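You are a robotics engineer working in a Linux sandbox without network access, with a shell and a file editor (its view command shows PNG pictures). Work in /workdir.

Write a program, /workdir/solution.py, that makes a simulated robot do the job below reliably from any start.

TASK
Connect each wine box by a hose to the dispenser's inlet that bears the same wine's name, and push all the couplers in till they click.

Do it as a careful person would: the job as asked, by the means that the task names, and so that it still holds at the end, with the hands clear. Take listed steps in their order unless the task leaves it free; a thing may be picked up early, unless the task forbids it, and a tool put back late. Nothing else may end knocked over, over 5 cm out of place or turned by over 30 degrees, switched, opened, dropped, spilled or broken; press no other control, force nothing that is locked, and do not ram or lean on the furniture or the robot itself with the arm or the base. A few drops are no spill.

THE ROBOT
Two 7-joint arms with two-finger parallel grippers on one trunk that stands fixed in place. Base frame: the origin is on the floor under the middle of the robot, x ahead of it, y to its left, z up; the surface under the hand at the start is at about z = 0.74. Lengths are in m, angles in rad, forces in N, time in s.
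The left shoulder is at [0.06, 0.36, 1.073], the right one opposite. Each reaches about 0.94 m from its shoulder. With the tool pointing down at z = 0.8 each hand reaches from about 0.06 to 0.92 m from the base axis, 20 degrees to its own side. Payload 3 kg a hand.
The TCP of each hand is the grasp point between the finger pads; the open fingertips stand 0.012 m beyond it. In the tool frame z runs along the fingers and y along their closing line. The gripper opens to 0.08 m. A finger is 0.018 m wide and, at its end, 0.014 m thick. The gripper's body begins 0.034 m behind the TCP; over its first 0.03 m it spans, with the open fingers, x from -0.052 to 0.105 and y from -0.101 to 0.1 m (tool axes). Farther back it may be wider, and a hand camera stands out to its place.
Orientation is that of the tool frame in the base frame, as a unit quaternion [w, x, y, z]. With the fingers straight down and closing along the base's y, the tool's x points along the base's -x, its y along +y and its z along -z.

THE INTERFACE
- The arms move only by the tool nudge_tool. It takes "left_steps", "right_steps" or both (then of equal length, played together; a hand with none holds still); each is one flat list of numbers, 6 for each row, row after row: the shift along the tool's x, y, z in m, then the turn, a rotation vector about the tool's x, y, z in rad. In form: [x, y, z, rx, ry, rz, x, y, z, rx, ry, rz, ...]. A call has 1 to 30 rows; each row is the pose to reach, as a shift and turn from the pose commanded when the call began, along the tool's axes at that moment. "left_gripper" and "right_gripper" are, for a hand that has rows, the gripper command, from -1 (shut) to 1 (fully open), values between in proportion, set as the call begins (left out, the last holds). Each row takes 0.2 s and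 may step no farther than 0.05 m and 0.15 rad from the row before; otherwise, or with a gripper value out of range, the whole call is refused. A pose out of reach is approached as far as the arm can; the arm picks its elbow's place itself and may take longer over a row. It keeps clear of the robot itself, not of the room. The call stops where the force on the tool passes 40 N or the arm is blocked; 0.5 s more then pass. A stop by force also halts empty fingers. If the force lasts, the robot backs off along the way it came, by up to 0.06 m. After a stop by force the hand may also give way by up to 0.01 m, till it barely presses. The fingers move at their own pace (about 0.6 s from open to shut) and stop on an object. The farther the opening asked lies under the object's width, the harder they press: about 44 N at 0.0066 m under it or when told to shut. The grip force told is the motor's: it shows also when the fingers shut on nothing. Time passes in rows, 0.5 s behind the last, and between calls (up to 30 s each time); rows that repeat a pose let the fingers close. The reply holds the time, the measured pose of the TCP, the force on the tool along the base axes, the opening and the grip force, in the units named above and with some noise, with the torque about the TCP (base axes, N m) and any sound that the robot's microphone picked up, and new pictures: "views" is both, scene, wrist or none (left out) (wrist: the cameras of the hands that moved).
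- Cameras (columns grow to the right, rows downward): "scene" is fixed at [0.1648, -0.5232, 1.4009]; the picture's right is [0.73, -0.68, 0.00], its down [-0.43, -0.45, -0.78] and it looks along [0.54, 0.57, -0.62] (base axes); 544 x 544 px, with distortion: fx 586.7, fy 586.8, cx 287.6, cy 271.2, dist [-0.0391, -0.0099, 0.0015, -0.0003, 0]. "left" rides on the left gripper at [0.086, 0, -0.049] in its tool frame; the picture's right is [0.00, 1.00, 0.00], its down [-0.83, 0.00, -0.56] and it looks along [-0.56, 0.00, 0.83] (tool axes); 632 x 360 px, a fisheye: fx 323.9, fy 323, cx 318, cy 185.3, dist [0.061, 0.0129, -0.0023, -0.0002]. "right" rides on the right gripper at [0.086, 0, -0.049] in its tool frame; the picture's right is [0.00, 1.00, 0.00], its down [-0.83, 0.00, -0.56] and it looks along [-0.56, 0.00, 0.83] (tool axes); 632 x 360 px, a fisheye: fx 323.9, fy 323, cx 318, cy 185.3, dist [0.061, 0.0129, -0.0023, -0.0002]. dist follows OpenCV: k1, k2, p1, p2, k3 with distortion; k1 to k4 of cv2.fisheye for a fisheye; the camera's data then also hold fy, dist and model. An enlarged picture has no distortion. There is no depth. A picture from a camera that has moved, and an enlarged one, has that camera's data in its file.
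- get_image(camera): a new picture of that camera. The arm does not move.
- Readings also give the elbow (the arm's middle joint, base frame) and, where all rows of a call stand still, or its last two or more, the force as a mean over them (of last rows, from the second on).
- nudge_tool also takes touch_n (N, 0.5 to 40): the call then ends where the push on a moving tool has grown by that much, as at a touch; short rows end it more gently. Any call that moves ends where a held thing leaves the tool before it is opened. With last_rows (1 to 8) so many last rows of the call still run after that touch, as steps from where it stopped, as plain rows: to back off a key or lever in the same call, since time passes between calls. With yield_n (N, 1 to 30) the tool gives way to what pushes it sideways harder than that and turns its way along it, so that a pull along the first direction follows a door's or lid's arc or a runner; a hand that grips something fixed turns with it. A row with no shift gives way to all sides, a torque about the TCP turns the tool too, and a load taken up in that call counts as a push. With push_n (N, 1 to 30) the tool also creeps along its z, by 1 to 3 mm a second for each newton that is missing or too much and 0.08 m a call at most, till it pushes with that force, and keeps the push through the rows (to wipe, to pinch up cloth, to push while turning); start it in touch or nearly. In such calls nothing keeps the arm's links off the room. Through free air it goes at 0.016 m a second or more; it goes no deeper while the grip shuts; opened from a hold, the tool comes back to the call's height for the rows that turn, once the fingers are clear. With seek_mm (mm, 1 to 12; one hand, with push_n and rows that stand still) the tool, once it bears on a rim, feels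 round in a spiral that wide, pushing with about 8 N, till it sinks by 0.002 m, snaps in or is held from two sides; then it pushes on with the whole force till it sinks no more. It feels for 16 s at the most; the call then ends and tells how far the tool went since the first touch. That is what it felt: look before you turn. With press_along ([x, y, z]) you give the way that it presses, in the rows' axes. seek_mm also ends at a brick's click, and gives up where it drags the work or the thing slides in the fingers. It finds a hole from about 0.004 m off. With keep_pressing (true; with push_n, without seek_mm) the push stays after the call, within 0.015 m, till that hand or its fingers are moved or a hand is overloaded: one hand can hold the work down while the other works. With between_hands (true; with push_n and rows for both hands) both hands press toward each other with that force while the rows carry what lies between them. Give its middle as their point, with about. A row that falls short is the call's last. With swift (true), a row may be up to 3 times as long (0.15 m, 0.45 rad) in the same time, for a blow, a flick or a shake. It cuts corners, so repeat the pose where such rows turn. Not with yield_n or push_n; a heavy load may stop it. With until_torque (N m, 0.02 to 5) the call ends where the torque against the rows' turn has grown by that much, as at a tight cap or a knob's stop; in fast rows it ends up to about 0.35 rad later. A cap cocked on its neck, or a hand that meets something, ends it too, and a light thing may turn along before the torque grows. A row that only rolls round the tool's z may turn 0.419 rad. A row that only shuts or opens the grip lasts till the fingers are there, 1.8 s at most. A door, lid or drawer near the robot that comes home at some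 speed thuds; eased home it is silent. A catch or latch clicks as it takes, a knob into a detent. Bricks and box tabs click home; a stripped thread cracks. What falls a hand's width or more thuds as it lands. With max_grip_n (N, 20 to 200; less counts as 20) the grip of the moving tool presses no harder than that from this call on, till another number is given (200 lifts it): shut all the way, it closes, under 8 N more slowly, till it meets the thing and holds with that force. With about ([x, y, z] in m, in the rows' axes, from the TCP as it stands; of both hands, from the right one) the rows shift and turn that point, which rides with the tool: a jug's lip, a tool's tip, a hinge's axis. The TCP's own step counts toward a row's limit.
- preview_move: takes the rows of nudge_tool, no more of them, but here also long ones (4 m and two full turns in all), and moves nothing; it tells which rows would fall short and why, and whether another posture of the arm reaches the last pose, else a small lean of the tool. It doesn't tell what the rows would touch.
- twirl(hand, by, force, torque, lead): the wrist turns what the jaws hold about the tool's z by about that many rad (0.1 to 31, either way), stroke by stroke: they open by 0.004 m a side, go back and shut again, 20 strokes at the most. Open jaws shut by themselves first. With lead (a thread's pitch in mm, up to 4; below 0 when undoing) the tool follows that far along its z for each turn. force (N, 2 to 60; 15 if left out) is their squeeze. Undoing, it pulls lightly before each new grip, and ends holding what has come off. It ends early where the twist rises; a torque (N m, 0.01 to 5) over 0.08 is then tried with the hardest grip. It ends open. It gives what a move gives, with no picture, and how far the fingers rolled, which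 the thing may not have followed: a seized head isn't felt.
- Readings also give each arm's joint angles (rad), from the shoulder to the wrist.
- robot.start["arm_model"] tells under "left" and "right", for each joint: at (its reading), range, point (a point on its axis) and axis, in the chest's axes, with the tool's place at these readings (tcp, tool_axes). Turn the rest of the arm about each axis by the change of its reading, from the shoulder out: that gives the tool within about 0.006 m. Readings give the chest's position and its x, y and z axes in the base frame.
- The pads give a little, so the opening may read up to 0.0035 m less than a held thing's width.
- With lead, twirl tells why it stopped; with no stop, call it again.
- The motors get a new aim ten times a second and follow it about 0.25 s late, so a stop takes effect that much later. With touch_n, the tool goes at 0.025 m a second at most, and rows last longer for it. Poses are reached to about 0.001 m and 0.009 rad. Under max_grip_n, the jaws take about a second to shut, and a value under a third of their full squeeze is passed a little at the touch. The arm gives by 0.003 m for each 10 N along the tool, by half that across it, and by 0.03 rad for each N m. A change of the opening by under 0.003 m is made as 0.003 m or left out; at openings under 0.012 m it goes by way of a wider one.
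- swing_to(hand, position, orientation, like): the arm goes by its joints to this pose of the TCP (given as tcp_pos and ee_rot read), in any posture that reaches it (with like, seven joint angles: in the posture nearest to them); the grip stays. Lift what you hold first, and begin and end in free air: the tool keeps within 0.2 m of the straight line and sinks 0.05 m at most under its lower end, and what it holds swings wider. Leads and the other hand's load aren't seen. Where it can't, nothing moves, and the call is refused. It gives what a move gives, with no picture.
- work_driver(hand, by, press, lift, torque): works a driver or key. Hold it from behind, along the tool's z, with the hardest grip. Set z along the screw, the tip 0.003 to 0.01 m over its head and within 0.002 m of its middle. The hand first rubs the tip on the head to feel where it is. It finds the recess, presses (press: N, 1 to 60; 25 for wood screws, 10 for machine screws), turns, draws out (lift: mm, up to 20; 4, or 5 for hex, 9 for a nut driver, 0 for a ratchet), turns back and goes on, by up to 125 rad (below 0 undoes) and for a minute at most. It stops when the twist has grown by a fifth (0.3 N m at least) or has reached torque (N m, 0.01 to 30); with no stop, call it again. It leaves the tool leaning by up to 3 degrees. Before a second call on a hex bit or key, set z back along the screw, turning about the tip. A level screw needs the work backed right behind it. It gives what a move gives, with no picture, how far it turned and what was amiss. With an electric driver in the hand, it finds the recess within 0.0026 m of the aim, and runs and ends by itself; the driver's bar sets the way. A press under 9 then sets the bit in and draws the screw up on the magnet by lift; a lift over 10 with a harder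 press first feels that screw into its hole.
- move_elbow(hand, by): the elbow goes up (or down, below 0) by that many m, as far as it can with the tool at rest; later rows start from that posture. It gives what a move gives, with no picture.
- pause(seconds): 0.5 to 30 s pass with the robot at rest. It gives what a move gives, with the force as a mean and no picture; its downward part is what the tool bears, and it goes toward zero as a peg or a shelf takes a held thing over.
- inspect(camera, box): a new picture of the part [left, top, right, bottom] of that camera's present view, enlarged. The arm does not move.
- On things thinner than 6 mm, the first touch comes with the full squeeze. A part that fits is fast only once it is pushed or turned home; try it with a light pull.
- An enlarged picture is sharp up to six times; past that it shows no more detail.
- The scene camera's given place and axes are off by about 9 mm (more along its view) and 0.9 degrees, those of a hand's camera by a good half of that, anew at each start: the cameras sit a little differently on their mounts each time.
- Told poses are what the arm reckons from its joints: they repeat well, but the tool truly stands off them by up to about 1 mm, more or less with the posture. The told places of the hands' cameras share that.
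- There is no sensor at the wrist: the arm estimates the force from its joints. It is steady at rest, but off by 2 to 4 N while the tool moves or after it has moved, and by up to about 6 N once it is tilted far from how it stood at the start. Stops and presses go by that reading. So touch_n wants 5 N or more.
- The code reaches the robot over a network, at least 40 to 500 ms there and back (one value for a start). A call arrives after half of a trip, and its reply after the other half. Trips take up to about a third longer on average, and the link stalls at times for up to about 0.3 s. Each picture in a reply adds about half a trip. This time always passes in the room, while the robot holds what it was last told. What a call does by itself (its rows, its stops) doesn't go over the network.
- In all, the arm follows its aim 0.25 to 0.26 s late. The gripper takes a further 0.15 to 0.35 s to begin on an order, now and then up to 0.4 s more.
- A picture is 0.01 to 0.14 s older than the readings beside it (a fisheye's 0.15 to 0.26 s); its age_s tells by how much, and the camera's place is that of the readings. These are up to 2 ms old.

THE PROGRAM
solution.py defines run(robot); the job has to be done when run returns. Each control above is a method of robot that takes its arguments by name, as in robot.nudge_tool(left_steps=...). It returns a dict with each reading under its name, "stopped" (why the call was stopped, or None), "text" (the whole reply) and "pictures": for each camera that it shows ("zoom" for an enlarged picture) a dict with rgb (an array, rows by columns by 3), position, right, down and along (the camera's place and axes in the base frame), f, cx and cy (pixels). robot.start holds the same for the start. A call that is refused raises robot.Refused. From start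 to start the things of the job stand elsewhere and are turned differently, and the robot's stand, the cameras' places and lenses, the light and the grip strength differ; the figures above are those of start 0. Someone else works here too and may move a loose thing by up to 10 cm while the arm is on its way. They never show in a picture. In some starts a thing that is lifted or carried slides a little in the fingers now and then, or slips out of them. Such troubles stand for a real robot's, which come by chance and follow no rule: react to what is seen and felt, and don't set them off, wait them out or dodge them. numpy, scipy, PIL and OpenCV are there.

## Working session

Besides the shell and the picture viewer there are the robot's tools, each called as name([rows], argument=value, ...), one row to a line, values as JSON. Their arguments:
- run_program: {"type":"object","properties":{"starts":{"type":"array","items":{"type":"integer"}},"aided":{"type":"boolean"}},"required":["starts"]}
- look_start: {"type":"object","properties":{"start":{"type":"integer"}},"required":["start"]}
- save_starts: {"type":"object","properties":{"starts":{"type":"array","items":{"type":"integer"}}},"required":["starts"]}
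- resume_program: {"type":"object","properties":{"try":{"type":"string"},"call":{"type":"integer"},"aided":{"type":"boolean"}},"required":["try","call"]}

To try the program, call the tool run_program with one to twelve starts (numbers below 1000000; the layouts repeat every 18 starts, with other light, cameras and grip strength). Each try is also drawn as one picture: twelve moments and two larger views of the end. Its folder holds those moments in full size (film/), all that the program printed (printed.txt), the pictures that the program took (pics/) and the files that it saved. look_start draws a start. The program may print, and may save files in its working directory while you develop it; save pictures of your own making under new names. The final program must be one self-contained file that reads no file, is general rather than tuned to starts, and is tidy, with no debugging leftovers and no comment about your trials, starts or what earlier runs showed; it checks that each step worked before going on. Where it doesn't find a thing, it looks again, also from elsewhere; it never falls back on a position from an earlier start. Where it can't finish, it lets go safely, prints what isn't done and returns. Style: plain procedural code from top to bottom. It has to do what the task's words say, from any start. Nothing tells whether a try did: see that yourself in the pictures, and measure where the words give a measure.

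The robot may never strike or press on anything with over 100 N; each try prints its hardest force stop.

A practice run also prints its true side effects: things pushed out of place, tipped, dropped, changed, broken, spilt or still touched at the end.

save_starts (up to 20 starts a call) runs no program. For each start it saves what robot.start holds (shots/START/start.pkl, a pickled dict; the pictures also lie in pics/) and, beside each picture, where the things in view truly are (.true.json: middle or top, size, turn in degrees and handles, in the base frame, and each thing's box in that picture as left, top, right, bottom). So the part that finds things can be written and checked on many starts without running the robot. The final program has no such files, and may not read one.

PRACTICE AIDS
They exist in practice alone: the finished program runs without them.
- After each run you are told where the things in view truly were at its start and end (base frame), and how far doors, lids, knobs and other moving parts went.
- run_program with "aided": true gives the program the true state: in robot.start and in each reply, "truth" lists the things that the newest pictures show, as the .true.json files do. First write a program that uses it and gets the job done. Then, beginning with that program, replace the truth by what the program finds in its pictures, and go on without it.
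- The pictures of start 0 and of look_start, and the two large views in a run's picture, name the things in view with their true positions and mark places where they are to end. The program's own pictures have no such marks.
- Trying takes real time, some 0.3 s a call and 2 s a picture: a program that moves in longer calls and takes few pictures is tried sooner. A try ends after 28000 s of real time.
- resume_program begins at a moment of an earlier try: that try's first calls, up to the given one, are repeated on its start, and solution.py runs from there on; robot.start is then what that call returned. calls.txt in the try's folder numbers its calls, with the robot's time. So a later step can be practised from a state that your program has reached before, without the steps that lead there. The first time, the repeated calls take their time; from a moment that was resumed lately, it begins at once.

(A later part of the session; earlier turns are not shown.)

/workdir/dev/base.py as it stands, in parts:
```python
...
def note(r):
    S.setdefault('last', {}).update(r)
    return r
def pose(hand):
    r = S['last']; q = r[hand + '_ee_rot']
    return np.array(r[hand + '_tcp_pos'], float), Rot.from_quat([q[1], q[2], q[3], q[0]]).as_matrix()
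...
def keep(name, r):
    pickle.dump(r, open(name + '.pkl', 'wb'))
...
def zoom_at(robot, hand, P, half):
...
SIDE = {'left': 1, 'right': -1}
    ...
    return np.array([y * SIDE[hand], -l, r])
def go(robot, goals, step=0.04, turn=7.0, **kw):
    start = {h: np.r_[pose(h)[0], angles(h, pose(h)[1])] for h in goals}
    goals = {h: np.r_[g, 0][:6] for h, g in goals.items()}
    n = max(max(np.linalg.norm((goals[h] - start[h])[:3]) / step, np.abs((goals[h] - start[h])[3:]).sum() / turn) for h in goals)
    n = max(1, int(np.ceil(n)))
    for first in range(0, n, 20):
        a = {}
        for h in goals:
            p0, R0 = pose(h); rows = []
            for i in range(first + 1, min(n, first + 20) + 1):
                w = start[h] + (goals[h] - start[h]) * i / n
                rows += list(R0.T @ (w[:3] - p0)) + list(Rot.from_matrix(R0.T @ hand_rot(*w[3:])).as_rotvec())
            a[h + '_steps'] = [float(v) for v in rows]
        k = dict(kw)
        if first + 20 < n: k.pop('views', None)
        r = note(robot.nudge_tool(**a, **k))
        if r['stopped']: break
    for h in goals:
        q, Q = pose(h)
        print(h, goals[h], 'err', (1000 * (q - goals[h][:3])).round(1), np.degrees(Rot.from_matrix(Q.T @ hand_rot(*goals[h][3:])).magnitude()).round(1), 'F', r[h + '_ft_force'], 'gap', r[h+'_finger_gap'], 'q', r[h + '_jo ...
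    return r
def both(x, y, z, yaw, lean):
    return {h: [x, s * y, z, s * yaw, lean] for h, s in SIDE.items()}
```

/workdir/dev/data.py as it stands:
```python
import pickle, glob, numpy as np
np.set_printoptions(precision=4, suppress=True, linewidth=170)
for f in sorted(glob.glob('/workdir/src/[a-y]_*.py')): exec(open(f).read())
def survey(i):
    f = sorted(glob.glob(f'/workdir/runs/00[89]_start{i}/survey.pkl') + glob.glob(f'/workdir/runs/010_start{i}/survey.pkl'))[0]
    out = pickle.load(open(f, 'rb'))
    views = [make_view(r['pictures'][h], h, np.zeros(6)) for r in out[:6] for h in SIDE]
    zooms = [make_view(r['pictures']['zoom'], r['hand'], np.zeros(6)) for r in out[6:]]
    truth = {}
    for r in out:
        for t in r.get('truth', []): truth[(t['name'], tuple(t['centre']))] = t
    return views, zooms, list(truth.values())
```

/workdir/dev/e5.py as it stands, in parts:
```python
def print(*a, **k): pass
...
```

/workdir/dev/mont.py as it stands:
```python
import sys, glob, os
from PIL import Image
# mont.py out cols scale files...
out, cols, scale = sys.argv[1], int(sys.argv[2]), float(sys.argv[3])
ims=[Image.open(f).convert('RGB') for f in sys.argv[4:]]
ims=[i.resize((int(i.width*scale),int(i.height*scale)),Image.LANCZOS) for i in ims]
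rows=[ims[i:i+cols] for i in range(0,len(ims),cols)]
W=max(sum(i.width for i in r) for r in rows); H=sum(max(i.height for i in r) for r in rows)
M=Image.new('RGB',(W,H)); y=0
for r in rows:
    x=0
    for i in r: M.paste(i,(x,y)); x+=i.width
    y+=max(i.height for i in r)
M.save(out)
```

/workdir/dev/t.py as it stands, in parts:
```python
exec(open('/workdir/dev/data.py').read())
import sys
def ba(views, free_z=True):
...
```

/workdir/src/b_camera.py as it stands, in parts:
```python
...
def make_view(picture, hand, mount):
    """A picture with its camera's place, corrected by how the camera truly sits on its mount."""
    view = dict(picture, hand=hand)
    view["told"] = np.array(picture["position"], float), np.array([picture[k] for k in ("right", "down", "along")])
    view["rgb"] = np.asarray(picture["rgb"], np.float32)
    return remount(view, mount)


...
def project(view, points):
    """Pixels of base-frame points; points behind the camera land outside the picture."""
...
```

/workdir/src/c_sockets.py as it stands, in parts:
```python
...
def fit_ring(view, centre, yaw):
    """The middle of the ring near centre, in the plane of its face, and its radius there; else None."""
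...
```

```bash
cd /workdir && cat > dev/t2.py <<'EOF'
exec(open('/workdir/dev/t.py').read().split('for i in range(18)')[0])
for i in range(18):
    views,zooms,truth=survey(i)
    print(i, {t['name'].split()[0]:t['foot_top_z'] for t in truth if 'box' in t['name']}, [t['centre'][2] for t in truth if 'coupler' in t['name']][:3], [t for t in truth if 'disp' in t['name']][:1])
for i in (3,5,14,17):
    views,zooms,truth=survey(i)
    s,obs=ba(views+zooms)
    r=s.fun[:-12].reshape(-1,2)*0.3
    for n,v in enumerate(views+zooms):
        m=np.array([o[0] is v for o in obs])
        if m.any(): print(i,n//2,v['hand'],m.sum(),r[m].mean(0).round(2),r[m].std(0).round(2),v.get('age_s'))
EOF
python dev/t2.py
```

```text
0 {'rose': [0.74, 0.875], 'red': [0.74, 0.875], 'tawny': [0.74, 0.875], 'white': [0.74, 0.875]} [0.749, 0.749, 0.749] []
1 {'white': [0.74, 0.875], 'red': [0.74, 0.875], 'rose': [0.74, 0.875], 'tawny': [0.74, 0.875]} [0.749, 0.749, 0.749] []
2 {'white': [0.74, 0.875], 'red': [0.74, 0.875], 'rose': [0.74, 0.875], 'tawny': [0.74, 0.875]} [0.749, 0.749, 0.749] []
3 {'tawny': [0.74, 0.875], 'rose': [0.74, 0.875], 'red': [0.74, 0.875], 'white': [0.74, 0.875]} [0.749, 0.749, 0.749] []
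4 {'red': [0.74, 0.875], 'white': [0.74, 0.875], 'tawny': [0.74, 0.875], 'rose': [0.74, 0.875]} [0.749, 0.749, 0.749] []
5 {'white': [0.74, 0.875], 'red': [0.74, 0.875], 'rose': [0.74, 0.875], 'tawny': [0.74, 0.875]} [0.749, 0.749, 0.749] []
6 {'rose': [0.74, 0.875], 'tawny': [0.74, 0.875], 'red': [0.74, 0.875], 'white': [0.74, 0.875]} [0.749, 0.749, 0.749] []
7 {'tawny': [0.74, 0.875], 'rose': [0.74, 0.875], 'red': [0.74, 0.875], 'white': [0.74, 0.875]} [0.749, 0.749, 0.749] []
8 {'red': [0.74, 0.875], 'rose': [0.74, 0.875], 'tawny': [0.74, 0.875], 'white': [0.74, 0.875]} [0.749, 0.749, 0.749] []
9 {'red': [0.74, 0.875], 'white': [0.74, 0.875], 'rose': [0.74, 0.875], 'tawny': [0.74, 0.875]} [0.749, 0.749, 0.749] []
10 {'rose': [0.74, 0.875], 'tawny': [0.74, 0.875], 'red': [0.74, 0.875], 'white': [0.74, 0.875]} [0.749, 0.749, 0.749] []
11 {'rose': [0.74, 0.875], 'tawny': [0.74, 0.875], 'red': [0.74, 0.875], 'white': [0.74, 0.875]} [0.749, 0.749, 0.749] []
12 {'rose': [0.74, 0.875], 'tawny': [0.74, 0.875], 'red': [0.74, 0.875], 'white': [0.74, 0.875]} [0.749, 0.749, 0.749] []
13 {'red': [0.74, 0.875], 'white': [0.74, 0.875], 'tawny': [0.74, 0.875], 'rose': [0.74, 0.875]} [0.749, 0.749, 0.749] []
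14 {'red': [0.74, 0.875], 'rose': [0.74, 0.875], 'tawny': [0.74, 0.875], 'white': [0.74, 0.875]} [0.749, 0.749, 0.749] []
15 {'rose': [0.74, 0.875], 'tawny': [0.74, 0.875], 'red': [0.74, 0.875], 'white': [0.74, 0.875]} [0.749, 0.749, 0.749] []
16 {'tawny': [0.74, 0.875], 'rose': [0.74, 0.875], 'red': [0.74, 0.875], 'white': [0.74, 0.875]} [0.75, 0.749, 0.749] []
17 {'rose': [0.74, 0.875], 'tawny': [0.74, 0.875], 'red': [0.74, 0.875], 'white': [0.74, 0.875]} [0.749, 0.749, 0.749] []
3 0 left 7 [ 0.2  -0.09] [0.3  0.08] 0.226
3 0 right 6 [-0.12 -0.72] [0.06 0.23] 0.234
3 1 left 7 [1.33 0.22] [0.41 0.1 ] 0.203
3 1 right 7 [-0.15  0.15] [0.1  0.13] 0.212
3 2 left 6 [-0.81 -0.2 ] [0.39 0.08] 0.214
3 2 right 5 [0.95 0.11] [0.72 0.09] 0.222
3 3 left 3 [0.02 0.24] [0.03 0.19] 0.199
3 3 right 2 [-0.33  0.04] [0.12 0.13] 0.24
3 4 left 6 [-0.36 -0.43] [0.42 0.44] 0.197
3 4 right 6 [ 1.24 -0.26] [0.67 1.17] 0.239
3 5 left 7 [-1.86  1.68] [0.6 0.4] 0.22
3 5 right 6 [0.82 0.72] [0.3  0.31] 0.228
3 6 left 2 [ 0.58 -1.35] [0.29 0.34] 0.216
3 6 left 4 [ 1.1  -0.17] [0.34 0.22] 0.208
3 7 right 5 [-2.21 -0.17] [0.24 0.27] 0.222
3 7 right 1 [-2.35 -1.35] [0. 0.] 0.237
5 0 left 6 [ 0.19 -0.02] [0.35 0.18] 0.204
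5 0 right 8 [0.34 0.42] [0.41 0.26] 0.199
5 1 left 7 [1.54 1.36] [0.62 0.42] 0.217
5 1 right 7 [-1.1  -2.37] [0.4  0.91] 0.179
5 2 left 5 [-0.71 -0.94] [0.1  0.62] 0.218
5 2 right 6 [-0.05 -0.13] [0.19 0.28] 0.18
5 3 left 2 [-1.2  -0.13] [0.2  0.54] 0.196
5 3 right 3 [0.16 1.41] [0.24 0.64] 0.192
5 4 left 6 [ 0.14 -0.07] [0.19 0.14] 0.201
5 4 right 7 [-0.51 -0.44] [0.41 0.24] 0.196
5 5 left 6 [-1.14 -0.89] [0.19 0.23] 0.214
5 5 right 6 [1.71 0.96] [0.3  0.09] 0.176
5 6 left 1 [-0.06  0.02] [0. 0.] 0.212
5 6 left 5 [0.26 0.66] [0.23 0.3 ] 0.187
5 7 right 5 [-0.02  0.07] [0.18 0.19] 0.2
5 7 right 2 [ 0.1  -0.19] [0.07 0.1 ] 0.184
14 0 left 8 [-0.3   0.36] [0.37 0.18] 0.187
14 0 right 8 [-0.25  0.  ] [0.34 0.08] 0.243
14 1 left 6 [ 1.17 -4.27] [0.64 0.56] 0.176
14 1 right 6 [-0.04 -1.16] [0.22 0.1 ] 0.232
14 2 left 6 [0.39 0.09] [0.37 0.22] 0.198
14 2 right 5 [0.33 0.17] [0.28 0.13] 0.221
14 3 left 3 [-0.83  1.28] [0.07 0.25] 0.172
14 3 right 2 [-0.33  1.7 ] [0.04 0.48] 0.228
14 4 left 7 [0.25 0.17] [0.25 0.12] 0.183
14 4 right 6 [ 2.08 -1.06] [0.54 1.3 ] 0.239
14 5 left 7 [-0.71  0.13] [0.34 0.17] 0.17
14 5 right 6 [0.95 1.89] [0.84 0.29] 0.226
14 6 left 2 [-0.87 -1.05] [0.28 0.16] 0.198
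14 6 left 5 [ 0.25 -0.71] [0.2  0.34] 0.183
14 7 right 5 [-2.53 -0.04] [0.63 0.19] 0.228
14 7 right 1 [-2.23 -0.9 ] [0. 0.] 0.25
17 0 left 7 [ 0.88 -0.19] [0.49 0.12] 0.234
17 0 right 6 [ 0.04 -0.15] [0.09 0.19] 0.224
17 1 left 7 [-0.07  0.08] [0.37 0.11] 0.25
17 1 right 6 [-0.44  0.3 ] [0.22 0.11] 0.24
17 2 left 6 [-0.54  0.02] [0.3 0.1] 0.238
17 2 right 3 [ 0.9  -0.12] [0.34 0.2 ] 0.228
17 3 left 1 [ 0.48 -0.6 ] [0. 0.] 0.255
17 3 right 2 [-0.5  -0.14] [0.66 0.31] 0.212
17 4 left 6 [-0.01 -0.24] [0.22 0.19] 0.224
17 4 right 6 [0.26 0.24] [0.26 0.21] 0.214
17 5 left 7 [-4.98  2.88] [7.62 4.36] 0.254
17 5 right 6 [ 2.27 -0.11] [0.4  0.71] 0.244
17 6 left 2 [ 0.21 -0.14] [0.08 0.25] 0.249
17 6 left 4 [ 0.55 -0.09] [0.12 0.09] 0.255
17 7 right 4 [-0.88 -0.23] [0.28 0.07] 0.217
17 7 right 2 [-0.93 -0.01] [0.27 0.04] 0.236
```

```bash
cd /workdir && python - <<'EOF'
s=open('dev/base.py').read()
s=s.replace("def go(robot, goals, step=0.04, turn=7.0, **kw):","def go(robot, goals, step=0.04, turn=7.0, still=0, **kw):")
s=s.replace("            a[h + '_steps'] = [float(v) for v in rows]\n","            if first + 20 >= n: rows += rows[-6:] * still\n            a[h + '_steps'] = [float(v) for v in rows]\n")
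open('dev/base.py','w').write(s)
EOF
cat > dev/e6.py <<'EOF'
def print(*a, **k): pass
def run(robot):
    note(robot.start)
    out = [robot.start]
    for g in [(0.58, 0.16, 0.96, 180, -10), (0.60, 0.28, 0.90, 180, -25), (0.60, 0.30, 0.96, 120, 10), (0.56, 0.24, 0.96, 0, 55), (0.58, 0.21, 1.0, 0, 45)]:
        out.append(go(robot, both(*g), views='wrist', still=3))
    for h in SIDE:
        for box in ([30, 0, 330, 300], [302, 0, 602, 300]):
            r = robot.inspect(camera=h, box=box); r['hand'] = h; out.append(r)
    keep('survey', out)
EOF
cat dev/base.py dev/e6.py > solution.py
```

```text
(no output)
```

run_program(starts=[3,5,14,17])

```text
start 3: the program ran to its end; ended at 23 s after 10 calls; force stops 0; side effects: none; picture: runs/011_start3/film.png
truly, at the start (base frame, m): wine hose middle [0.586, -0.004, 0.745]; hose coupler middle [0.602, 0.291, 0.749], turned -8.0 degrees; hose coupler middle [0.596, -0.299, 0.749], turned 2.0 degrees; wine hose middle [0.582, 0.071, 0.746]; hose coupler middle [0.575, 0.365, 0.749], turned -3.0 degrees; hose coupler middle [0.648, -0.216, 0.749], turned 20.0 degrees; wine hose middle [0.668, 0.04, 0.744]; hose coupler middle [0.675, 0.337, 0.749], turned -1.0 degrees; hose coupler middle [0.666, -0.257, 0.749], turned 2.0 degrees; wine hose middle [0.701, 0.111, 0.744]; hose coupler middle [0.694, 0.408, 0.749], turned 1.0 degrees; hose coupler middle [0.708, -0.185, 0.749], turned 1.0 degrees; tawny wine box middle [0.817, -0.323, 0.807], turned -98.0 degrees; rose wine box middle [0.87, -0.175, 0.807], turned -90.0 degrees
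truly, at the end (base frame, m): wine hose middle [0.586, -0.004, 0.745]; hose coupler middle [0.602, 0.291, 0.749], turned -8.0 degrees; hose coupler middle [0.596, -0.299, 0.749], turned 2.0 degrees; wine hose middle [0.582, 0.071, 0.746]; hose coupler middle [0.575, 0.365, 0.749], turned -3.0 degrees; hose coupler middle [0.648, -0.216, 0.749], turned 20.0 degrees; wine hose middle [0.668, 0.04, 0.744]; hose coupler middle [0.675, 0.337, 0.749], turned -1.0 degrees; hose coupler middle [0.666, -0.257, 0.749], turned 2.0 degrees; wine hose middle [0.701, 0.111, 0.744]; hose coupler middle [0.694, 0.408, 0.749], turned 1.0 degrees; hose coupler middle [0.708, -0.185, 0.749], turned 1.0 degrees; tawny wine box middle [0.817, -0.323, 0.807], turned -98.0 degrees; rose wine box middle [0.87, -0.175, 0.807], turned -90.0 degrees; red wine box middle [0.868, 0.271, 0.807], turned -86.0 degrees; white wine box middle [0.844, 0.432, 0.807], turned -60.0 degrees

start 5: the program ran to its end; ended at 22 s after 10 calls; force stops 0; side effects: none; picture: runs/011_start5/film.png
truly, at the start (base frame, m): wine hose middle [0.577, -0.09, 0.744]; hose coupler middle [0.585, 0.207, 0.749], turned -1.0 degrees; hose coupler middle [0.569, -0.386, 0.749], turned -1.0 degrees; wine hose middle [0.613, 0.0, 0.744]; hose coupler middle [0.598, 0.296, 0.749], turned 3.0 degrees; hose coupler middle [0.628, -0.296, 0.749], turned 3.0 degrees; wine hose middle [0.713, -0.107, 0.744]; hose coupler middle [0.664, 0.182, 0.749], turned 14.0 degrees; hose coupler middle [0.679, -0.394, 0.749], turned -23.0 degrees; wine hose middle [0.691, -0.087, 0.745]; hose coupler middle [0.728, 0.208, 0.749], turned -6.0 degrees; hose coupler middle [0.639, -0.379, 0.749], turned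 -12.0 degrees; white wine box middle [0.855, 0.319, 0.807], turned -78.0 degrees; red wine box middle [0.85, 0.17, 0.807], turned -92.0 degrees; rose wine box middle [0.849, -0.271, 0.807], turned -86.0 degrees
truly, at the end (base frame, m): wine hose middle [0.577, -0.09, 0.744]; hose coupler middle [0.585, 0.207, 0.749], turned -1.0 degrees; hose coupler middle [0.569, -0.386, 0.749], turned -1.0 degrees; wine hose middle [0.613, 0.0, 0.744]; hose coupler middle [0.598, 0.296, 0.749], turned 3.0 degrees; hose coupler middle [0.628, -0.296, 0.749], turned 3.0 degrees; wine hose middle [0.713, -0.107, 0.744]; hose coupler middle [0.664, 0.182, 0.749], turned 14.0 degrees; hose coupler middle [0.679, -0.394, 0.749], turned -23.0 degrees; wine hose middle [0.691, -0.087, 0.745]; hose coupler middle [0.728, 0.208, 0.749], turned -6.0 degrees; hose coupler middle [0.639, -0.379, 0.749], turned -12.0 degrees; red wine box middle [0.85, 0.17, 0.807], turned -92.0 degrees; rose wine box middle [0.849, -0.271, 0.807], turned -86.0 degrees; white wine box middle [0.855, 0.319, 0.807], turned -78.0 degrees; tawny wine box middle [0.875, -0.41, 0.807], turned -90.0 degrees

start 14: the program ran to its end; ended at 19 s after 10 calls; force stops 0; side effects: none; picture: runs/011_start14/film.png
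truly, at the start (base frame, m): wine hose middle [0.563, 0.082, 0.744]; hose coupler middle [0.565, 0.378, 0.749], turned 0.0 degrees; hose coupler middle [0.561, -0.215, 0.749], turned 0.0 degrees; wine hose middle [0.605, -0.036, 0.744]; hose coupler middle [0.63, 0.259, 0.749], turned -5.0 degrees; hose coupler middle [0.581, -0.332, 0.749], turned -5.0 degrees; wine hose middle [0.66, -0.08, 0.744]; hose coupler middle [0.681, 0.216, 0.749], turned -4.0 degrees; hose coupler middle [0.64, -0.376, 0.749], turned -4.0 degrees; wine hose middle [0.699, 0.061, 0.744]; hose coupler middle [0.708, 0.358, 0.749], turned -2.0 degrees; hose coupler middle [0.69, -0.235, 0.749], turned -2.0 degrees
truly, at the end (base frame, m): wine hose middle [0.563, 0.082, 0.744]; hose coupler middle [0.565, 0.378, 0.749], turned 0.0 degrees; hose coupler middle [0.561, -0.215, 0.749], turned 0.0 degrees; wine hose middle [0.605, -0.036, 0.744]; hose coupler middle [0.63, 0.259, 0.749], turned -5.0 degrees; hose coupler middle [0.581, -0.332, 0.749], turned -5.0 degrees; wine hose middle [0.66, -0.08, 0.744]; hose coupler middle [0.681, 0.216, 0.749], turned -4.0 degrees; hose coupler middle [0.64, -0.376, 0.749], turned -4.0 degrees; wine hose middle [0.699, 0.061, 0.744]; hose coupler middle [0.708, 0.358, 0.749], turned -2.0 degrees; hose coupler middle [0.69, -0.235, 0.749], turned -2.0 degrees; red wine box middle [0.831, 0.273, 0.807], turned -87.0 degrees; tawny wine box middle [0.858, -0.308, 0.807], turned -86.0 degrees; rose wine box middle [0.875, -0.185, 0.807], turned -91.0 degrees; white wine box middle [0.833, 0.405, 0.807], turned -89.0 degrees

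start 17: the program ran to its end; ended at 19 s after 10 calls; force stops 0; side effects: none; picture: runs/011_start17/film.png
truly, at the start (base frame, m): wine hose middle [0.599, -0.064, 0.744]; hose coupler middle [0.595, 0.233, 0.749], turned 1.0 degrees; hose coupler middle [0.603, -0.36, 0.749], turned 1.0 degrees; wine hose middle [0.652, 0.066, 0.744]; hose coupler middle [0.676, 0.362, 0.749], turned -5.0 degrees; hose coupler middle [0.628, -0.229, 0.749], turned -5.0 degrees; wine hose middle [0.688, -0.11, 0.744]; hose coupler middle [0.677, 0.187, 0.749], turned 2.0 degrees; hose coupler middle [0.7, -0.406, 0.749], turned 2.0 degrees; wine hose middle [0.72, 0.045, 0.744]; hose coupler middle [0.726, 0.341, 0.749], turned -1.0 degrees; hose coupler middle [0.712, -0.252, 0.749], turned -1.0 degrees; rose wine box middle [0.838, -0.226, 0.807], turned -102.0 degrees; tawny wine box middle [0.832, -0.381, 0.807], turned -100.0 degrees; red wine box middle [0.853, 0.227, 0.807], turned -90.0 degrees
truly, at the end (base frame, m): wine hose middle [0.599, -0.064, 0.744]; hose coupler middle [0.595, 0.233, 0.749], turned 1.0 degrees; hose coupler middle [0.603, -0.36, 0.749], turned 1.0 degrees; wine hose middle [0.652, 0.066, 0.744]; hose coupler middle [0.676, 0.362, 0.749], turned -5.0 degrees; hose coupler middle [0.628, -0.229, 0.749], turned -5.0 degrees; wine hose middle [0.688, -0.11, 0.744]; hose coupler middle [0.677, 0.187, 0.749], turned 2.0 degrees; hose coupler middle [0.7, -0.406, 0.749], turned 2.0 degrees; wine hose middle [0.72, 0.045, 0.744]; hose coupler middle [0.726, 0.341, 0.749], turned -1.0 degrees; hose coupler middle [0.712, -0.252, 0.749], turned -1.0 degrees; rose wine box middle [0.838, -0.226, 0.807], turned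 -102.0 degrees; red wine box middle [0.853, 0.227, 0.807], turned -90.0 degrees; tawny wine box middle [0.832, -0.381, 0.807], turned -100.0 degrees; white wine box middle [0.852, 0.373, 0.807], turned -73.0 degrees
```

```bash
cd /workdir && python - <<'EOF'
s=open('dev/data.py').read()
s=s.replace("""    f = sorted(glob.glob(f'/workdir/runs/00[89]_start{i}/survey.pkl') + glob.glob(f'/workdir/runs/010_start{i}/survey.pkl'))[0]""","""    f = sorted(glob.glob(f'/workdir/runs/*_start{i}/survey.pkl'))[-1]""")
open('dev/data.py','w').write(s)
EOF
cat > dev/t2.py <<'EOF'
exec(open('/workdir/dev/t.py').read().split('for i in range(18)')[0])
for i in (3,5,14,17):
    views,zooms,truth=survey(i)
    s,obs=ba(views+zooms)
    P=s.x[12:].reshape(-1,3)
    r=np.abs(s.fun[:-12])*0.3
    print(i,len(P),len(obs),'res px med %.2f p90 %.2f'%(np.median(r),np.percentile(r,90)),'z',(1000*P[:,2]).round(1),'m',(s.x[:3]*1000).round(1),np.degrees(s.x[3:6]).round(2),(s.x[6:9]*1000).round(1),np.degrees(s.x[9:12]).round(2))
    r=s.fun[:-12].reshape(-1,2)*0.3
    if i in (3,14):
      for n,v in enumerate(views+zooms):
        m=np.array([o[0] is v for o in obs])
        if m.any(): print(i,n//2,v['hand'],m.sum(),r[m].mean(0).round(2),r[m].std(0).round(2),v.get('age_s'))
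    print(P[:,:2].T)
EOF
python dev/t2.py
```

```text
3 8 80 res px med 0.12 p90 0.34 z [790.  790.2 790.2 790.3 790.4 790.6 791.  791.8] m [2.3 1.9 3.9] [-0.14 -0.12 -0.33] [-4.6 -4.7 -2.5] [-0.24  0.15  0.23]
3 0 left 7 [0.12 0.12] [0.14 0.06] 0.226
3 0 right 6 [-0.09  0.11] [0.08 0.05] 0.234
3 1 left 7 [-0.12 -0.  ] [0.08 0.04] 0.212
3 1 right 7 [ 0.11 -0.02] [0.07 0.05] 0.22
3 2 left 6 [ 0.08 -0.03] [0.08 0.02] 0.224
3 2 right 5 [0.04 0.02] [0.06 0.1 ] 0.233
3 3 left 3 [-0.46 -0.01] [0.16 0.04] 0.211
3 3 right 2 [ 0.06 -0.43] [0.   0.09] 0.219
3 4 left 6 [0.05 0.15] [0.1  0.09] 0.222
3 4 right 6 [0.11 0.1 ] [0.04 0.03] 0.23
3 5 left 7 [0.15 0.16] [0.09 0.03] 0.203
3 5 right 5 [0.19 0.22] [0.11 0.11] 0.212
3 6 left 2 [-0.38 -0.49] [0.1  0.03] 0.209
3 6 left 5 [-0.06 -0.5 ] [0.05 0.03] 0.215
3 7 right 5 [-0.34 -0.23] [0.13 0.02] 0.228
3 7 right 1 [-0.73 -0.18] [0. 0.] 0.224
[[ 0.7698  0.7828  0.7896  0.7896  0.7897  0.7898  0.785   0.7324]
 [ 0.3896  0.2647  0.1544  0.0844  0.0144 -0.0556 -0.1753 -0.3118]]
5 8 82 res px med 0.13 p90 0.45 z [790.8 790.8 790.6 790.6 790.6 790.6 790.7 790.7] m [  6.7   6.6 -12.8] [0.95 0.15 0.38] [-4.7 -2.6 -2.2] [-0.49  0.28  0.4 ]
[[ 0.7715  0.7642  0.7892  0.7893  0.7893  0.7894  0.7633  0.7895]
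 [ 0.3005  0.173   0.0548 -0.0152 -0.0852 -0.1552 -0.2768 -0.4103]]
14 8 84 res px med 0.11 p90 0.34 z [789.6 789.6 789.5 789.5 789.6 789.7 790.2 790.6] m [-1.7  0.1 -2.2] [-0.03  0.63 -0.16] [-0.4  2.7 -4.3] [ 0.45 -0.01  0.36]
14 0 left 8 [0.15 0.04] [0.1  0.04] 0.187
14 0 right 8 [-0.01 -0.03] [0.08 0.05] 0.243
14 1 left 7 [-0.02  0.08] [0.09 0.04] 0.173
14 1 right 6 [0.03 0.1 ] [0.04 0.06] 0.23
14 2 left 6 [-0.04  0.01] [0.08 0.04] 0.183
14 2 right 5 [ 0.05 -0.03] [0.04 0.05] 0.239
14 3 left 3 [-0.52 -0.21] [0.14 0.15] 0.197
14 3 right 2 [-0.08 -0.3 ] [0.05 0.11] 0.22
14 4 left 7 [0.04 0.2 ] [0.08 0.1 ] 0.179
14 4 right 6 [0.08 0.21] [0.05 0.02] 0.235
14 5 left 7 [0.2  0.12] [0.07 0.1 ] 0.187
14 5 right 6 [0.2  0.15] [0.02 0.07] 0.243
14 6 left 2 [-0.36 -0.5 ] [0.05 0.01] 0.175
14 6 left 5 [-0.13 -0.52] [0.07 0.07] 0.198
14 7 right 5 [-0.25 -0.33] [0.08 0.03] 0.242
14 7 right 1 [-0.26 -0.25] [0. 0.] 0.241
[[ 0.7467  0.7449  0.7894  0.7895  0.7895  0.7895  0.7896  0.7719]
 [ 0.4039  0.268   0.1548  0.0847  0.0147 -0.0552 -0.184  -0.3136]]
17 9 74 res px med 0.13 p90 0.36 z [792.4 791.8 791.1 789.8 791.1 791.1 791.1 791.1 790.9] m [  4.7  -1.7 -15.6] [ 0.03  0.39 -0.26] [ 1.  -4.1  6.4] [ 0.26 -0.24  0.23]
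[[ 0.77    0.7676  0.7901  0.7936  0.79    0.7899  0.7899  0.7549  0.7482]
 [ 0.3483  0.2281  0.105   0.1032  0.0348 -0.0351 -0.1052 -0.2089 -0.367 ]]
```

```bash
cd /workdir && cat dev/e3.py dev/e4.py; cat runs/007*/printed.txt | tail -30 | cut -c1-260
```

```text
def sounds(r):
    return [l for l in r['text'].split('\n') if not l.startswith(('left_','right_','chest','clock', 'left joints', 'right joints'))]
def run(robot):
    note(robot.start)
    T = np.radians(35)
    c = np.array([0.565, 0.378, 0.749]); yaw = np.radians(90)
    f = np.array([np.cos(yaw), np.sin(yaw), 0])
    R = tool_rot(yaw, T, True)
    g = c - 0.0045 * f + [0, 0, 0.0075]
    move(robot, 'left', [0.55, 0.3, 1.0], tool_rot(yaw, T, True), grip=0.0)
    r = move(robot, 'left', g + [0, 0, 0.05], R)
    r = move(robot, 'left', g, R, step=0.01)
    r = note(robot.nudge_tool(left_steps=[0]*6, left_gripper=-1))
    r = move(robot, 'left', g + [0, 0, 0.08], R)
    r = move(robot, 'left', [0.64, 0.3, 0.84], tool_rot(0, 0.2, True))
    r = move(robot, 'left', [0.66, 0.3, 0.82], tool_rot(0, T, True))
    box = {'centre': [0.831, 0.273, 0.807], 'yaw': -87.0}
    yaw = np.radians(box['yaw'] + 90); f = np.array([np.cos(yaw), np.sin(yaw), 0])
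    s = np.array(box['centre']) - 0.085 * f; s[2] = 0.785
    R = tool_rot(yaw, T, True)
    # observer
    look = unit(s - [0.02,0,0] - np.array([0.70, -0.02, 0.84]))
    Rr = tool_rot(np.radians(75), np.radians(35))
    r = move(robot, 'right', [0.68, 0.06, 0.86], Rr)
    r = move(robot, 'left', s - f * 0.036 + [0, 0, 0.0075], R, step=0.02)
    r = move(robot, 'left', s - f * 0.036 + [0, 0, 0.0075], R, step=0.02)
    robot.get_image(camera='right')
    keep('z0', zoom_at(robot, 'right', s, 45))
    r = move(robot, 'left', s - f * 0.028 + [0, 0, 0.0075], R, step=0.002)
    keep('z1', zoom_at(robot, 'right', s, 45))
    r = move(robot, 'left', s - f * 0.018 + [0, 0, 0.0075], R, step=0.002)
    keep('z2', zoom_at(robot, 'right', s, 45))
    r = move(robot, 'left', s + f * 0.04 + [0, 0, 0.0075], R, step=0.003, touch_n=12); print(sounds(r))
    keep('z3', zoom_at(robot, 'right', pose('left')[0] + 0.02*f, 45))
    r = note(robot.nudge_tool(left_steps=[0]*6*10, push_n=28, press_along=list(R.T @ f))); print(r['text'])
    keep('z4', zoom_at(robot, 'right', pose('left')[0] + 0.02*f, 45))
    r = note(robot.nudge_tool(left_steps=[0]*6, left_gripper=0)); print(sounds(r))
    r = move(robot, 'left', pose('left')[0] - f * 0.03 + [0, 0, 0.08], R)
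    r = move(robot, 'left', [0.6, 0.3, 0.92], R, views='both')
    robot.get_image(camera='right')
def sounds(r):
    return [l for l in r['text'].split('\n') if not l.startswith(('left_','right_','chest','clock', 'left joints', 'right joints'))]
def run(robot):
    note(robot.start)
    T = np.radians(35)
    box = [t for t in robot.start['truth'] if t['name'] == 'tawny wine box'][0]
    yaw = np.radians(box['yaw'] + 90); f = np.array([np.cos(yaw), np.sin(yaw), 0])
    s = np.array(box['centre']) - 0.085 * f; s[2] = 0.795
    move(robot, 'right', [0.6, -0.3, 1.0], tool_rot(-1.5, 0.3, True), grip=-1)
    if box['yaw'] < -120:
        s = s + 0.035 * np.array([f[1], -f[0], 0]); yaw = 0; f = np.array([1., 0, 0])
    R = tool_rot(yaw, T, True)
    move(robot, 'right', s - 0.06 * f + [0, 0, 0.05], R)
    move(robot, 'right', s - 0.03 * f, R)
    for i in range(14):
        r = move(robot, 'right', pose('right')[0] + 0.01 * f, R, step=0.002, touch_n=30)
        if r['stopped']: print(sounds(r)); break
    move(robot, 'right', pose('right')[0] - 0.05 * f, R)
    move(robot, 'right', [0.55, -0.3, 1.0], R, views='both')
right to [ 0.6 -0.3  1. ] err [0.001 0.001 0.   ] 0.3 stop None F [0.2, -1.4, 0.6] gap 0.0 q [0.136, 0.094, 0.054, 2.143, -0.363, 0.974, -1.236]
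right to [ 0.6983 -0.3169  0.845 ] err [0.0003 0.0008 0.0008] 0.3 stop None F [1.0, -1.2, 0.0] gap 0.0 q [0.028, 0.604, -0.115, 1.888, -1.939, -0.098, -1.22]
right to [ 0.7283 -0.3169  0.795 ] err [-0.0008 -0.002  -0.001 ] 0.2 stop None F [0.7, -1.8, -0.3] gap 0.0 q [-0.016, 0.778, -0.066, 1.728, -1.946, -0.075, -1.222]
right to [ 0.7375 -0.3189  0.794 ] err [-0.0014  0.0003  0.0008] 0.4 stop None F [-6.3, -3.1, 0.2] gap 0.0 q [0.07, 0.803, -0.173, 1.696, -1.85, -0.133, -1.26]
right to [ 0.7461 -0.3186  0.7948] err [-0.0001 -0.0002  0.001 ] 0.5 stop None F [-9.0, -1.4, 0.4] gap 0.0 q [0.119, 0.833, -0.244, 1.663, -1.766, -0.185, -1.307]
right to [ 0.756  -0.3188  0.7958] err [-0.0056  0.0002  0.0005] 0.6 stop None F [-24.0, -4.0, 4.2] gap 0.0 q [0.356, 0.935, -0.557, 1.581, -1.726, -0.36, -1.143]
right to [ 0.7604 -0.3186  0.7963] err [-0.0098  0.0017 -0.0006] 1.1 stop stopped in row 5 (right hand): the force on the tool passed its limit at 46 N (the readings are from after the stop); the commanded pose is now the measured one F [-3.7, -1.9, -2.3] gap 
['stops so far: 1, the hardest at 46 N', 'stopped in row 5 (right hand): the force on the tool passed its limit at 46 N (the readings are from after the stop); the commanded pose is now the measured one']
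right to [ 0.7006 -0.3169  0.7957] err [ 0.002  -0.0017  0.0002] 0.2 stop None F [0.3, -3.4, 0.1] gap 0.0 q [-0.124, 0.721, 0.07, 1.815, -2.124, 0.0, -1.101]
right to [ 0.55 -0.3   1.  ] err [-0.0007  0.0004 -0.0015] 0.2 stop None F [-0.9, -3.1, -0.4] gap 0.0 q [0.202, -0.161, -0.22, 2.672, -0.897, 0.023, -2.279]
right to [ 0.6 -0.3  1. ] err [ 0.0004 -0.0001  0.0001] 0.2 stop None F [0.2, 0.3, -0.7] gap 0.0 q [0.058, 0.091, 0.134, 2.15, -0.38, 0.97, -1.225]
right to [ 0.6734 -0.3028  0.845 ] err [-0.0005  0.0006 -0.0007] 0.2 stop None F [-2.1, 1.0, 1.1] gap 0.0 q [0.068, 0.525, -0.096, 2.023, -1.855, 0.031, -1.155]
right to [ 0.7031 -0.307   0.795 ] err [ 0.0003 -0.0008  0.0014] 0.2 stop None F [-1.8, 1.4, 1.0] gap 0.0 q [0.024, 0.698, -0.056, 1.855, -1.927, 0.044, -1.091]
right to [ 0.7133 -0.3092  0.7964] err [-0.0005 -0.0001 -0.0012] 0.2 stop None F [-2.8, 0.7, 1.1] gap 0.0 q [0.037, 0.719, -0.077, 1.827, -1.866, 0.028, -1.148]
right to [ 0.7227 -0.3107  0.7952] err [-0.0019  0.0007  0.0008] 0.3 stop None F [-9.4, 0.6, 3.6] gap 0.0 q [0.051, 0.731, -0.096, 1.812, -1.792, 0.019, -1.216]
right to [ 0.7307 -0.3114  0.796 ] err [-0.      0.0001  0.0011] 0.4 stop None F [-11.2, 0.6, 4.6] gap 0.0 q [0.056, 0.749, -0.108, 1.792, -1.707, 0.01, -1.3]
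right to [ 0.7406 -0.3127  0.7971] err [0.0002 0.0003 0.0002] 0.6 stop None F [-9.7, 1.5, 2.5] gap 0.0 q [0.047, 0.771, -0.11, 1.763, -1.648, -0.012, -1.361]
right to [ 0.7507 -0.3138  0.7973] err [-0.0001  0.0008 -0.0001] 0.3 stop None F [-10.3, 1.1, 5.8] gap 0.0 q [0.037, 0.785, -0.094, 1.749, -1.55, 0.007, -1.464]
right to [ 0.7605 -0.3144  0.7972] err [-0.0002 -0.      0.    ] 0.2 stop None F [-9.9, 1.9, 3.2] gap 0.0 q [0.01, 0.801, -0.066, 1.73, -1.477, 0.021, -1.552]
right to [ 0.7702 -0.3158  0.7972] err [-0.0004 -0.0001  0.0002] 0.7 stop None F [-10.3, 2.3, 4.7] gap 0.0 q [-0.03, 0.815, -0.014, 1.716, -1.382, 0.056, -1.679]
right to [ 0.7797 -0.3173  0.7974] err [-0.0082  0.0006 -0.0005] 0.4 stop stopped in row 6 (right hand): the force on the tool changed by as much as was asked; the commanded pose now lies on the row's line, as far along as the tool got F [-7.5, 1.7, 3.2] gap 0
["stopped in row 6 (right hand): the force on the tool changed by as much as was asked; the commanded pose now lies on the row's line, as far along as the tool got"]
right to [ 0.722  -0.3097  0.7969] err [ 0.0013 -0.0007 -0.0004] 0.4 stop None F [-2.5, 1.4, 1.1] gap 0.0 q [0.087, 0.742, -0.14, 1.792, -1.817, -0.005, -1.166]
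right to [ 0.55 -0.3   1.  ] err [ 0.0006  0.0013 -0.0007] 0.3 stop None F [-3.7, 1.3, 0.2] gap 0.0 q [0.216, -0.168, -0.204, 2.634, -1.047, 0.134, -1.988]
```

```bash
cd /workdir && cat > dev/e7.py <<'EOF'
import builtins
def print(*a, **k): pass
P = builtins.print
def sounds(r):
    return [l for l in r['text'].split('\n') if not l.startswith(('left_','right_','chest','clock', 'left joints', 'right joints'))]
def line(tag, r, s):
    p = pose('left')[0]
    P(tag, (1000 * (p - s)).round(1), 'F', r['left_ft_force'], 'T', r['left_wrist_torque'], r['left_finger_gap'], 't', r['clock'], sounds(r))
def run(robot):
    note(robot.start)
    c = np.array([0.602, 0.291, 0.749]); yaw = 82
    f = np.array([np.cos(np.radians(yaw)), np.sin(np.radians(yaw)), 0])
    g = c - 0.0045 * f + [0, 0, 0.0075]
    go(robot, {'left': [0.55, 0.3, 1.0, yaw, 35]}, left_gripper=0.0)
    go(robot, {'left': [*(g + [0, 0, .04]), yaw, 35]})
    go(robot, {'left': [*g, yaw, 35]}, step=0.01, still=2)
    r = note(robot.nudge_tool(left_steps=[0]*6, left_gripper=-1))
    go(robot, {'left': [*(g + [0, 0, .08]), yaw, 35]})
    s = np.array([0.7897, 0.1544, 0.7975])
    go(robot, {'left': [0.66, 0.2, 0.83, 0, 35], 'right': [0.72, -0.06, 0.86, 75, 35]})
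    r = go(robot, {'left': [0.70, s[1], s[2], 0, 35]}, still=3, views='wrist'); keep('pre', r)
    keep('prez', robot.inspect(camera='left', box=[228, 180, 408, 360]))
    for d in (40, 34, 31, 28, 25, 23, 21, 20, 19, 18, 17, 16, 15, 14, 13):
        r = go(robot, {'left': [s[0] - d / 1000, s[1], s[2], 0, 35]}, step=0.005, still=3)
        line(d, r, s)
        if d in (34, 21, 13): zoom_at(robot, 'right', s - [0.01, 0, 0.0075], 45)
        if r['stopped'] or abs(r['left_ft_force'][0]) > 30: break
    for d in (19, 21, 23, 25, 27, 30, 34, 40):
        r = go(robot, {'left': [s[0] - d / 1000, s[1], s[2], 0, 35]}, step=0.005, still=3)
        line(d, r, s)
    zoom_at(robot, 'right', s - [0.01, 0, 0.0075], 45)
    P(r['text'])
EOF
cat dev/base.py dev/e7.py > solution.py
```

```text
(no output)
```

run_program(starts=[3])

```text
start 3: the program ran to its end; ended at 54 s after 26 calls; force stops 0; side effects: wine hose0 a is still touched; picture: runs/012_start3/film.png
truly, at the start (base frame, m): wine hose middle [0.586, -0.004, 0.745]; hose coupler middle [0.602, 0.291, 0.749], turned -8.0 degrees; hose coupler middle [0.596, -0.299, 0.749], turned 2.0 degrees; wine hose middle [0.582, 0.071, 0.746]; hose coupler middle [0.575, 0.365, 0.749], turned -3.0 degrees; hose coupler middle [0.648, -0.216, 0.749], turned 20.0 degrees; wine hose middle [0.668, 0.04, 0.744]; hose coupler middle [0.675, 0.337, 0.749], turned -1.0 degrees; hose coupler middle [0.666, -0.257, 0.749], turned 2.0 degrees; wine hose middle [0.701, 0.111, 0.744]; hose coupler middle [0.694, 0.408, 0.749], turned 1.0 degrees; hose coupler middle [0.708, -0.185, 0.749], turned 1.0 degrees; tawny wine box middle [0.817, -0.323, 0.807], turned -98.0 degrees; rose wine box middle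 [0.87, -0.175, 0.807], turned -90.0 degrees
truly, at the end (base frame, m): wine hose middle [0.586, -0.021, 0.758]; hose coupler middle [0.74, 0.154, 0.789], turned -124.0 degrees; hose coupler middle [0.597, -0.299, 0.749], turned -163.0 degrees; wine hose middle [0.591, 0.072, 0.744]; hose coupler middle [0.588, 0.366, 0.749], turned -7.0 degrees; hose coupler middle [0.645, -0.218, 0.749], turned 16.0 degrees; wine hose middle [0.668, 0.04, 0.744]; hose coupler middle [0.675, 0.337, 0.749], turned -2.0 degrees; wine hose middle [0.701, 0.111, 0.744]; hose coupler middle [0.694, 0.408, 0.749], turned 1.0 degrees; hose coupler middle [0.708, -0.185, 0.749], turned 1.0 degrees; red wine box middle [0.868, 0.271, 0.807], turned -86.0 degrees; rose wine box middle [0.87, -0.175, 0.807], turned -90.0 degrees; tawny wine box middle [0.817, -0.323, 0.807], turned -98.0 degrees; white wine box middle [0.844, 0.432, 0.807], turned -60.0 degrees
40 [-39.9   0.1  -0.4] F [0.6, 1.5, 0.1] T [-0.28, 0.04, -0.02] 0.0165 t 29.4 []
34 [-34.4   0.3   0. ] F [0.1, 0.8, -0.5] T [-0.3, -0.07, 0.01] 0.0162 t 31.3 []
31 [-31.2   0.2   0.2] F [0.4, 2.1, -1.6] T [-0.27, 0.1, -0.1] 0.0162 t 33.6 []
28 [-31.1  -0.1   0.6] F [-10.6, 4.0, 1.2] T [-0.27, 0.23, -0.03] 0.0162 t 35.3 []
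25 [-30.7  -0.1  -1. ] F [-28.5, 7.0, 3.0] T [-0.1, 0.21, 0.11] 0.0165 t 37.2 []
23 [-25.2   0.3  -2.1] F [-35.2, 7.3, 1.2] T [0.07, 0.38, 0.12] 0.0162 t 39.0 []
19 [-15.9   0.    4.6] F [-26.4, 7.4, 6.7] T [-0.16, 0.48, 0.05] 0.0162 t 40.9 []
21 [-16.1   0.1   4.3] F [-15.1, 4.3, 10.4] T [-0.18, 0.17, 0.03] 0.0162 t 42.8 []
23 [-18.8  -0.1  -6.1] F [2.3, 0.1, 0.4] T [-0.06, 0.19, 0.04] 0.0162 t 44.7 []
25 [-25.1  -0.7   0. ] F [2.7, -0.2, 0.3] T [0.01, 0.1, -0.01] 0.0162 t 46.6 []
27 [-26.7   0.3  -0.5] F [0.9, 0.7, 0.7] T [-0.07, 0.04, -0.02] 0.0162 t 48.2 []
30 [-30.2   0.1   0.4] F [2.6, -0.6, 1.9] T [0.1, 0.23, 0.15] 0.0162 t 49.9 []
34 [-33.7  -0.4   0.1] F [1.2, 1.2, -1.1] T [-0.04, -0.18, 0.04] 0.0162 t 51.6 []
40 [-40.7   0.3   0.5] F [2.0, 0.7, -0.6] T [-0.16, 0.01, -0.01] 0.0162 t 53.5 []
clock: 53.5
left_tcp_pos: [0.749, 0.1547, 0.798]
left_ee_rot: [0.003, 0.954, -0.002, 0.3]
left_ft_force: [2.0, 0.7, -0.6]
left_mean force: [1.86, 0.89, -0.66]
left_wrist_torque: [-0.16, 0.01, -0.01]
left_finger_gap: 0.0162
left_grasp_force: 45.1
left_joint angles: [0.106, 0.827, 0.115, 1.688, -1.443, 0.169, -1.599]
left_elbow: [0.345, 0.32, 1.227]
right_tcp_pos: [0.7202, -0.0599, 0.8595]
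right_ee_rot: [-0.184, 0.758, 0.577, 0.241]
right_ft_force: [-0.6, 0.7, 0.8]
right_mean force: [-0.76, 0.64, 0.95]
right_wrist_torque: [0.07, -0.15, 0.09]
right_finger_gap: 0.0799
right_grasp_force: 0.1
right_joint angles: [-0.632, 1.391, 1.236, 1.676, -1.117, 0.653, -3.643]
right_elbow: [0.3611, -0.4841, 1.103]
left joints allow a turn about the tool's z of: [1.92, -5.76]
chest position: [0.0, 0.0001, 1.073]
chest axes: [[1.0, 0.0, 0.0], [0.0, 1.0, 0.0], [0.0, 0.0, 1.0]]
```

```bash
cd /workdir && ls runs/012_start3/pics; python dev/mont.py v/m.png 3 0.66 runs/012_start3/pics/*zoom.png $(ls runs/012_start3/pics/*_left.png | tail -1)
```

```text
000_left.json
000_left.png
000_right.json
000_right.png
000_scene.json
000_scene.png
013_left.json
013_left.png
014_zoom.json
014_zoom.png
018_zoom.json
018_zoom.png
035_zoom.json
035_zoom.png
```

View /workdir/v/m.png

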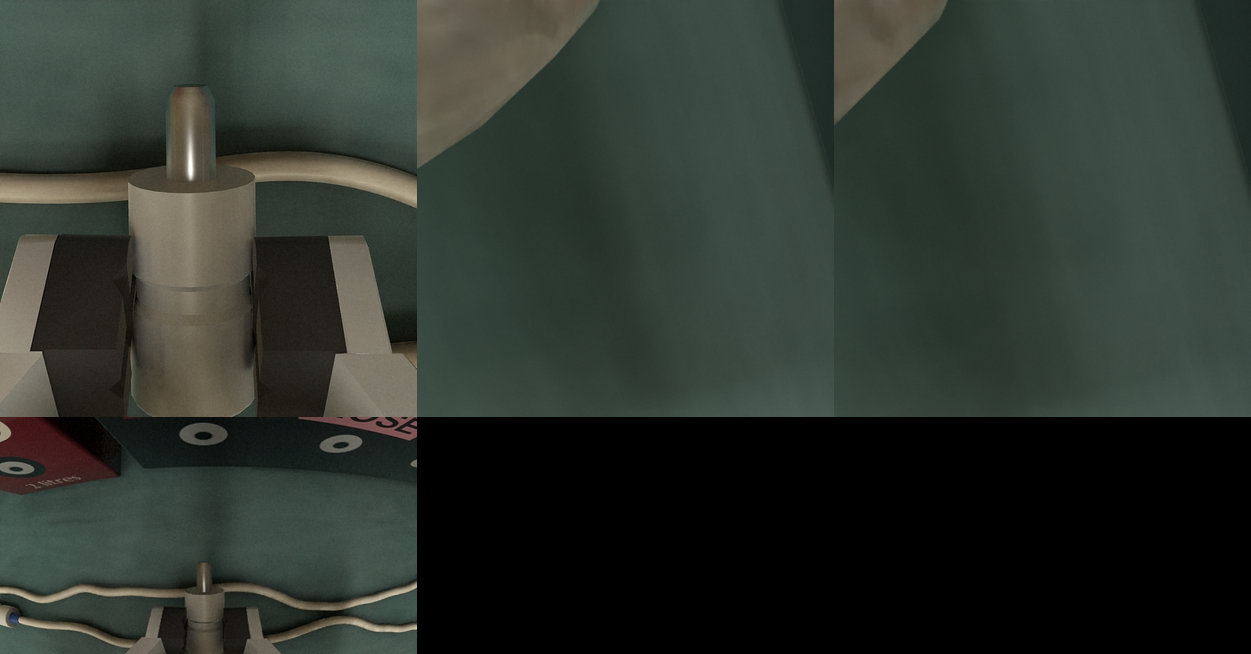

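```bash
cd /workdir && cat > dev/t2.py <<'EOF'
exec(open('/workdir/dev/data.py').read())
m=np.r_[.0023,.0019,.0039,np.radians([-0.14,-0.12,-0.33])]
r=pickle.load(open('runs/012_start3/pre.pkl','rb')); z=pickle.load(open('runs/012_start3/prez.pkl','rb'))
v=make_view(z['pictures']['zoom'],'left',m); w=make_view(r['pictures']['left'],'left',m)
print({k:x for k,x in z['pictures']['zoom'].items() if k!='rgb'})
tcp=np.array(r['left_tcp_pos']); print(tcp, v['place']-tcp)
c=tcp+[0.0045,0,-0.0075]
def circ(x,rad,c=c):
    t=np.linspace(0,2*np.pi,60); return c+np.stack([x+0*t,rad*np.cos(t),rad*np.sin(t)],-1)
im=np.clip(v['rgb']*1.5,0,255).astype(np.uint8); im=cv2.resize(im,None,fx=1.5,fy=1.5)
for x,rad in [(0.0265,0.003),(0.0135,0.009),(0.0135,0.003),(-0.017,0.009)]:
    cv2.polylines(im,[(project(v,circ(x,rad))*1.5).round().astype(np.int32)],True,(255,0,0),1)
cv2.imwrite('v/m.png',im[...,::-1])
print(fit_ring(w,np.array([0.7897,0.1544,0.7902]),0))
EOF
python dev/t2.py
```

```text
{'position': array([0.7418, 0.1539, 0.8863]), 'right': array([-0.0067, -1.    , -0.0008]), 'down': array([-0.9999,  0.0067, -0.0108]), 'along': array([ 0.0108,  0.0008, -1.    ]), 'f': 1022.9, 'cx': 315.8, 'cy': 17.2, 'age_s': 0.221}
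[0.6993 0.1545 0.7972] [ 0.0406 -0.0029  0.0852]
(array([0.7897, 0.1549, 0.7894]), np.float64(0.01126642337346418))
```

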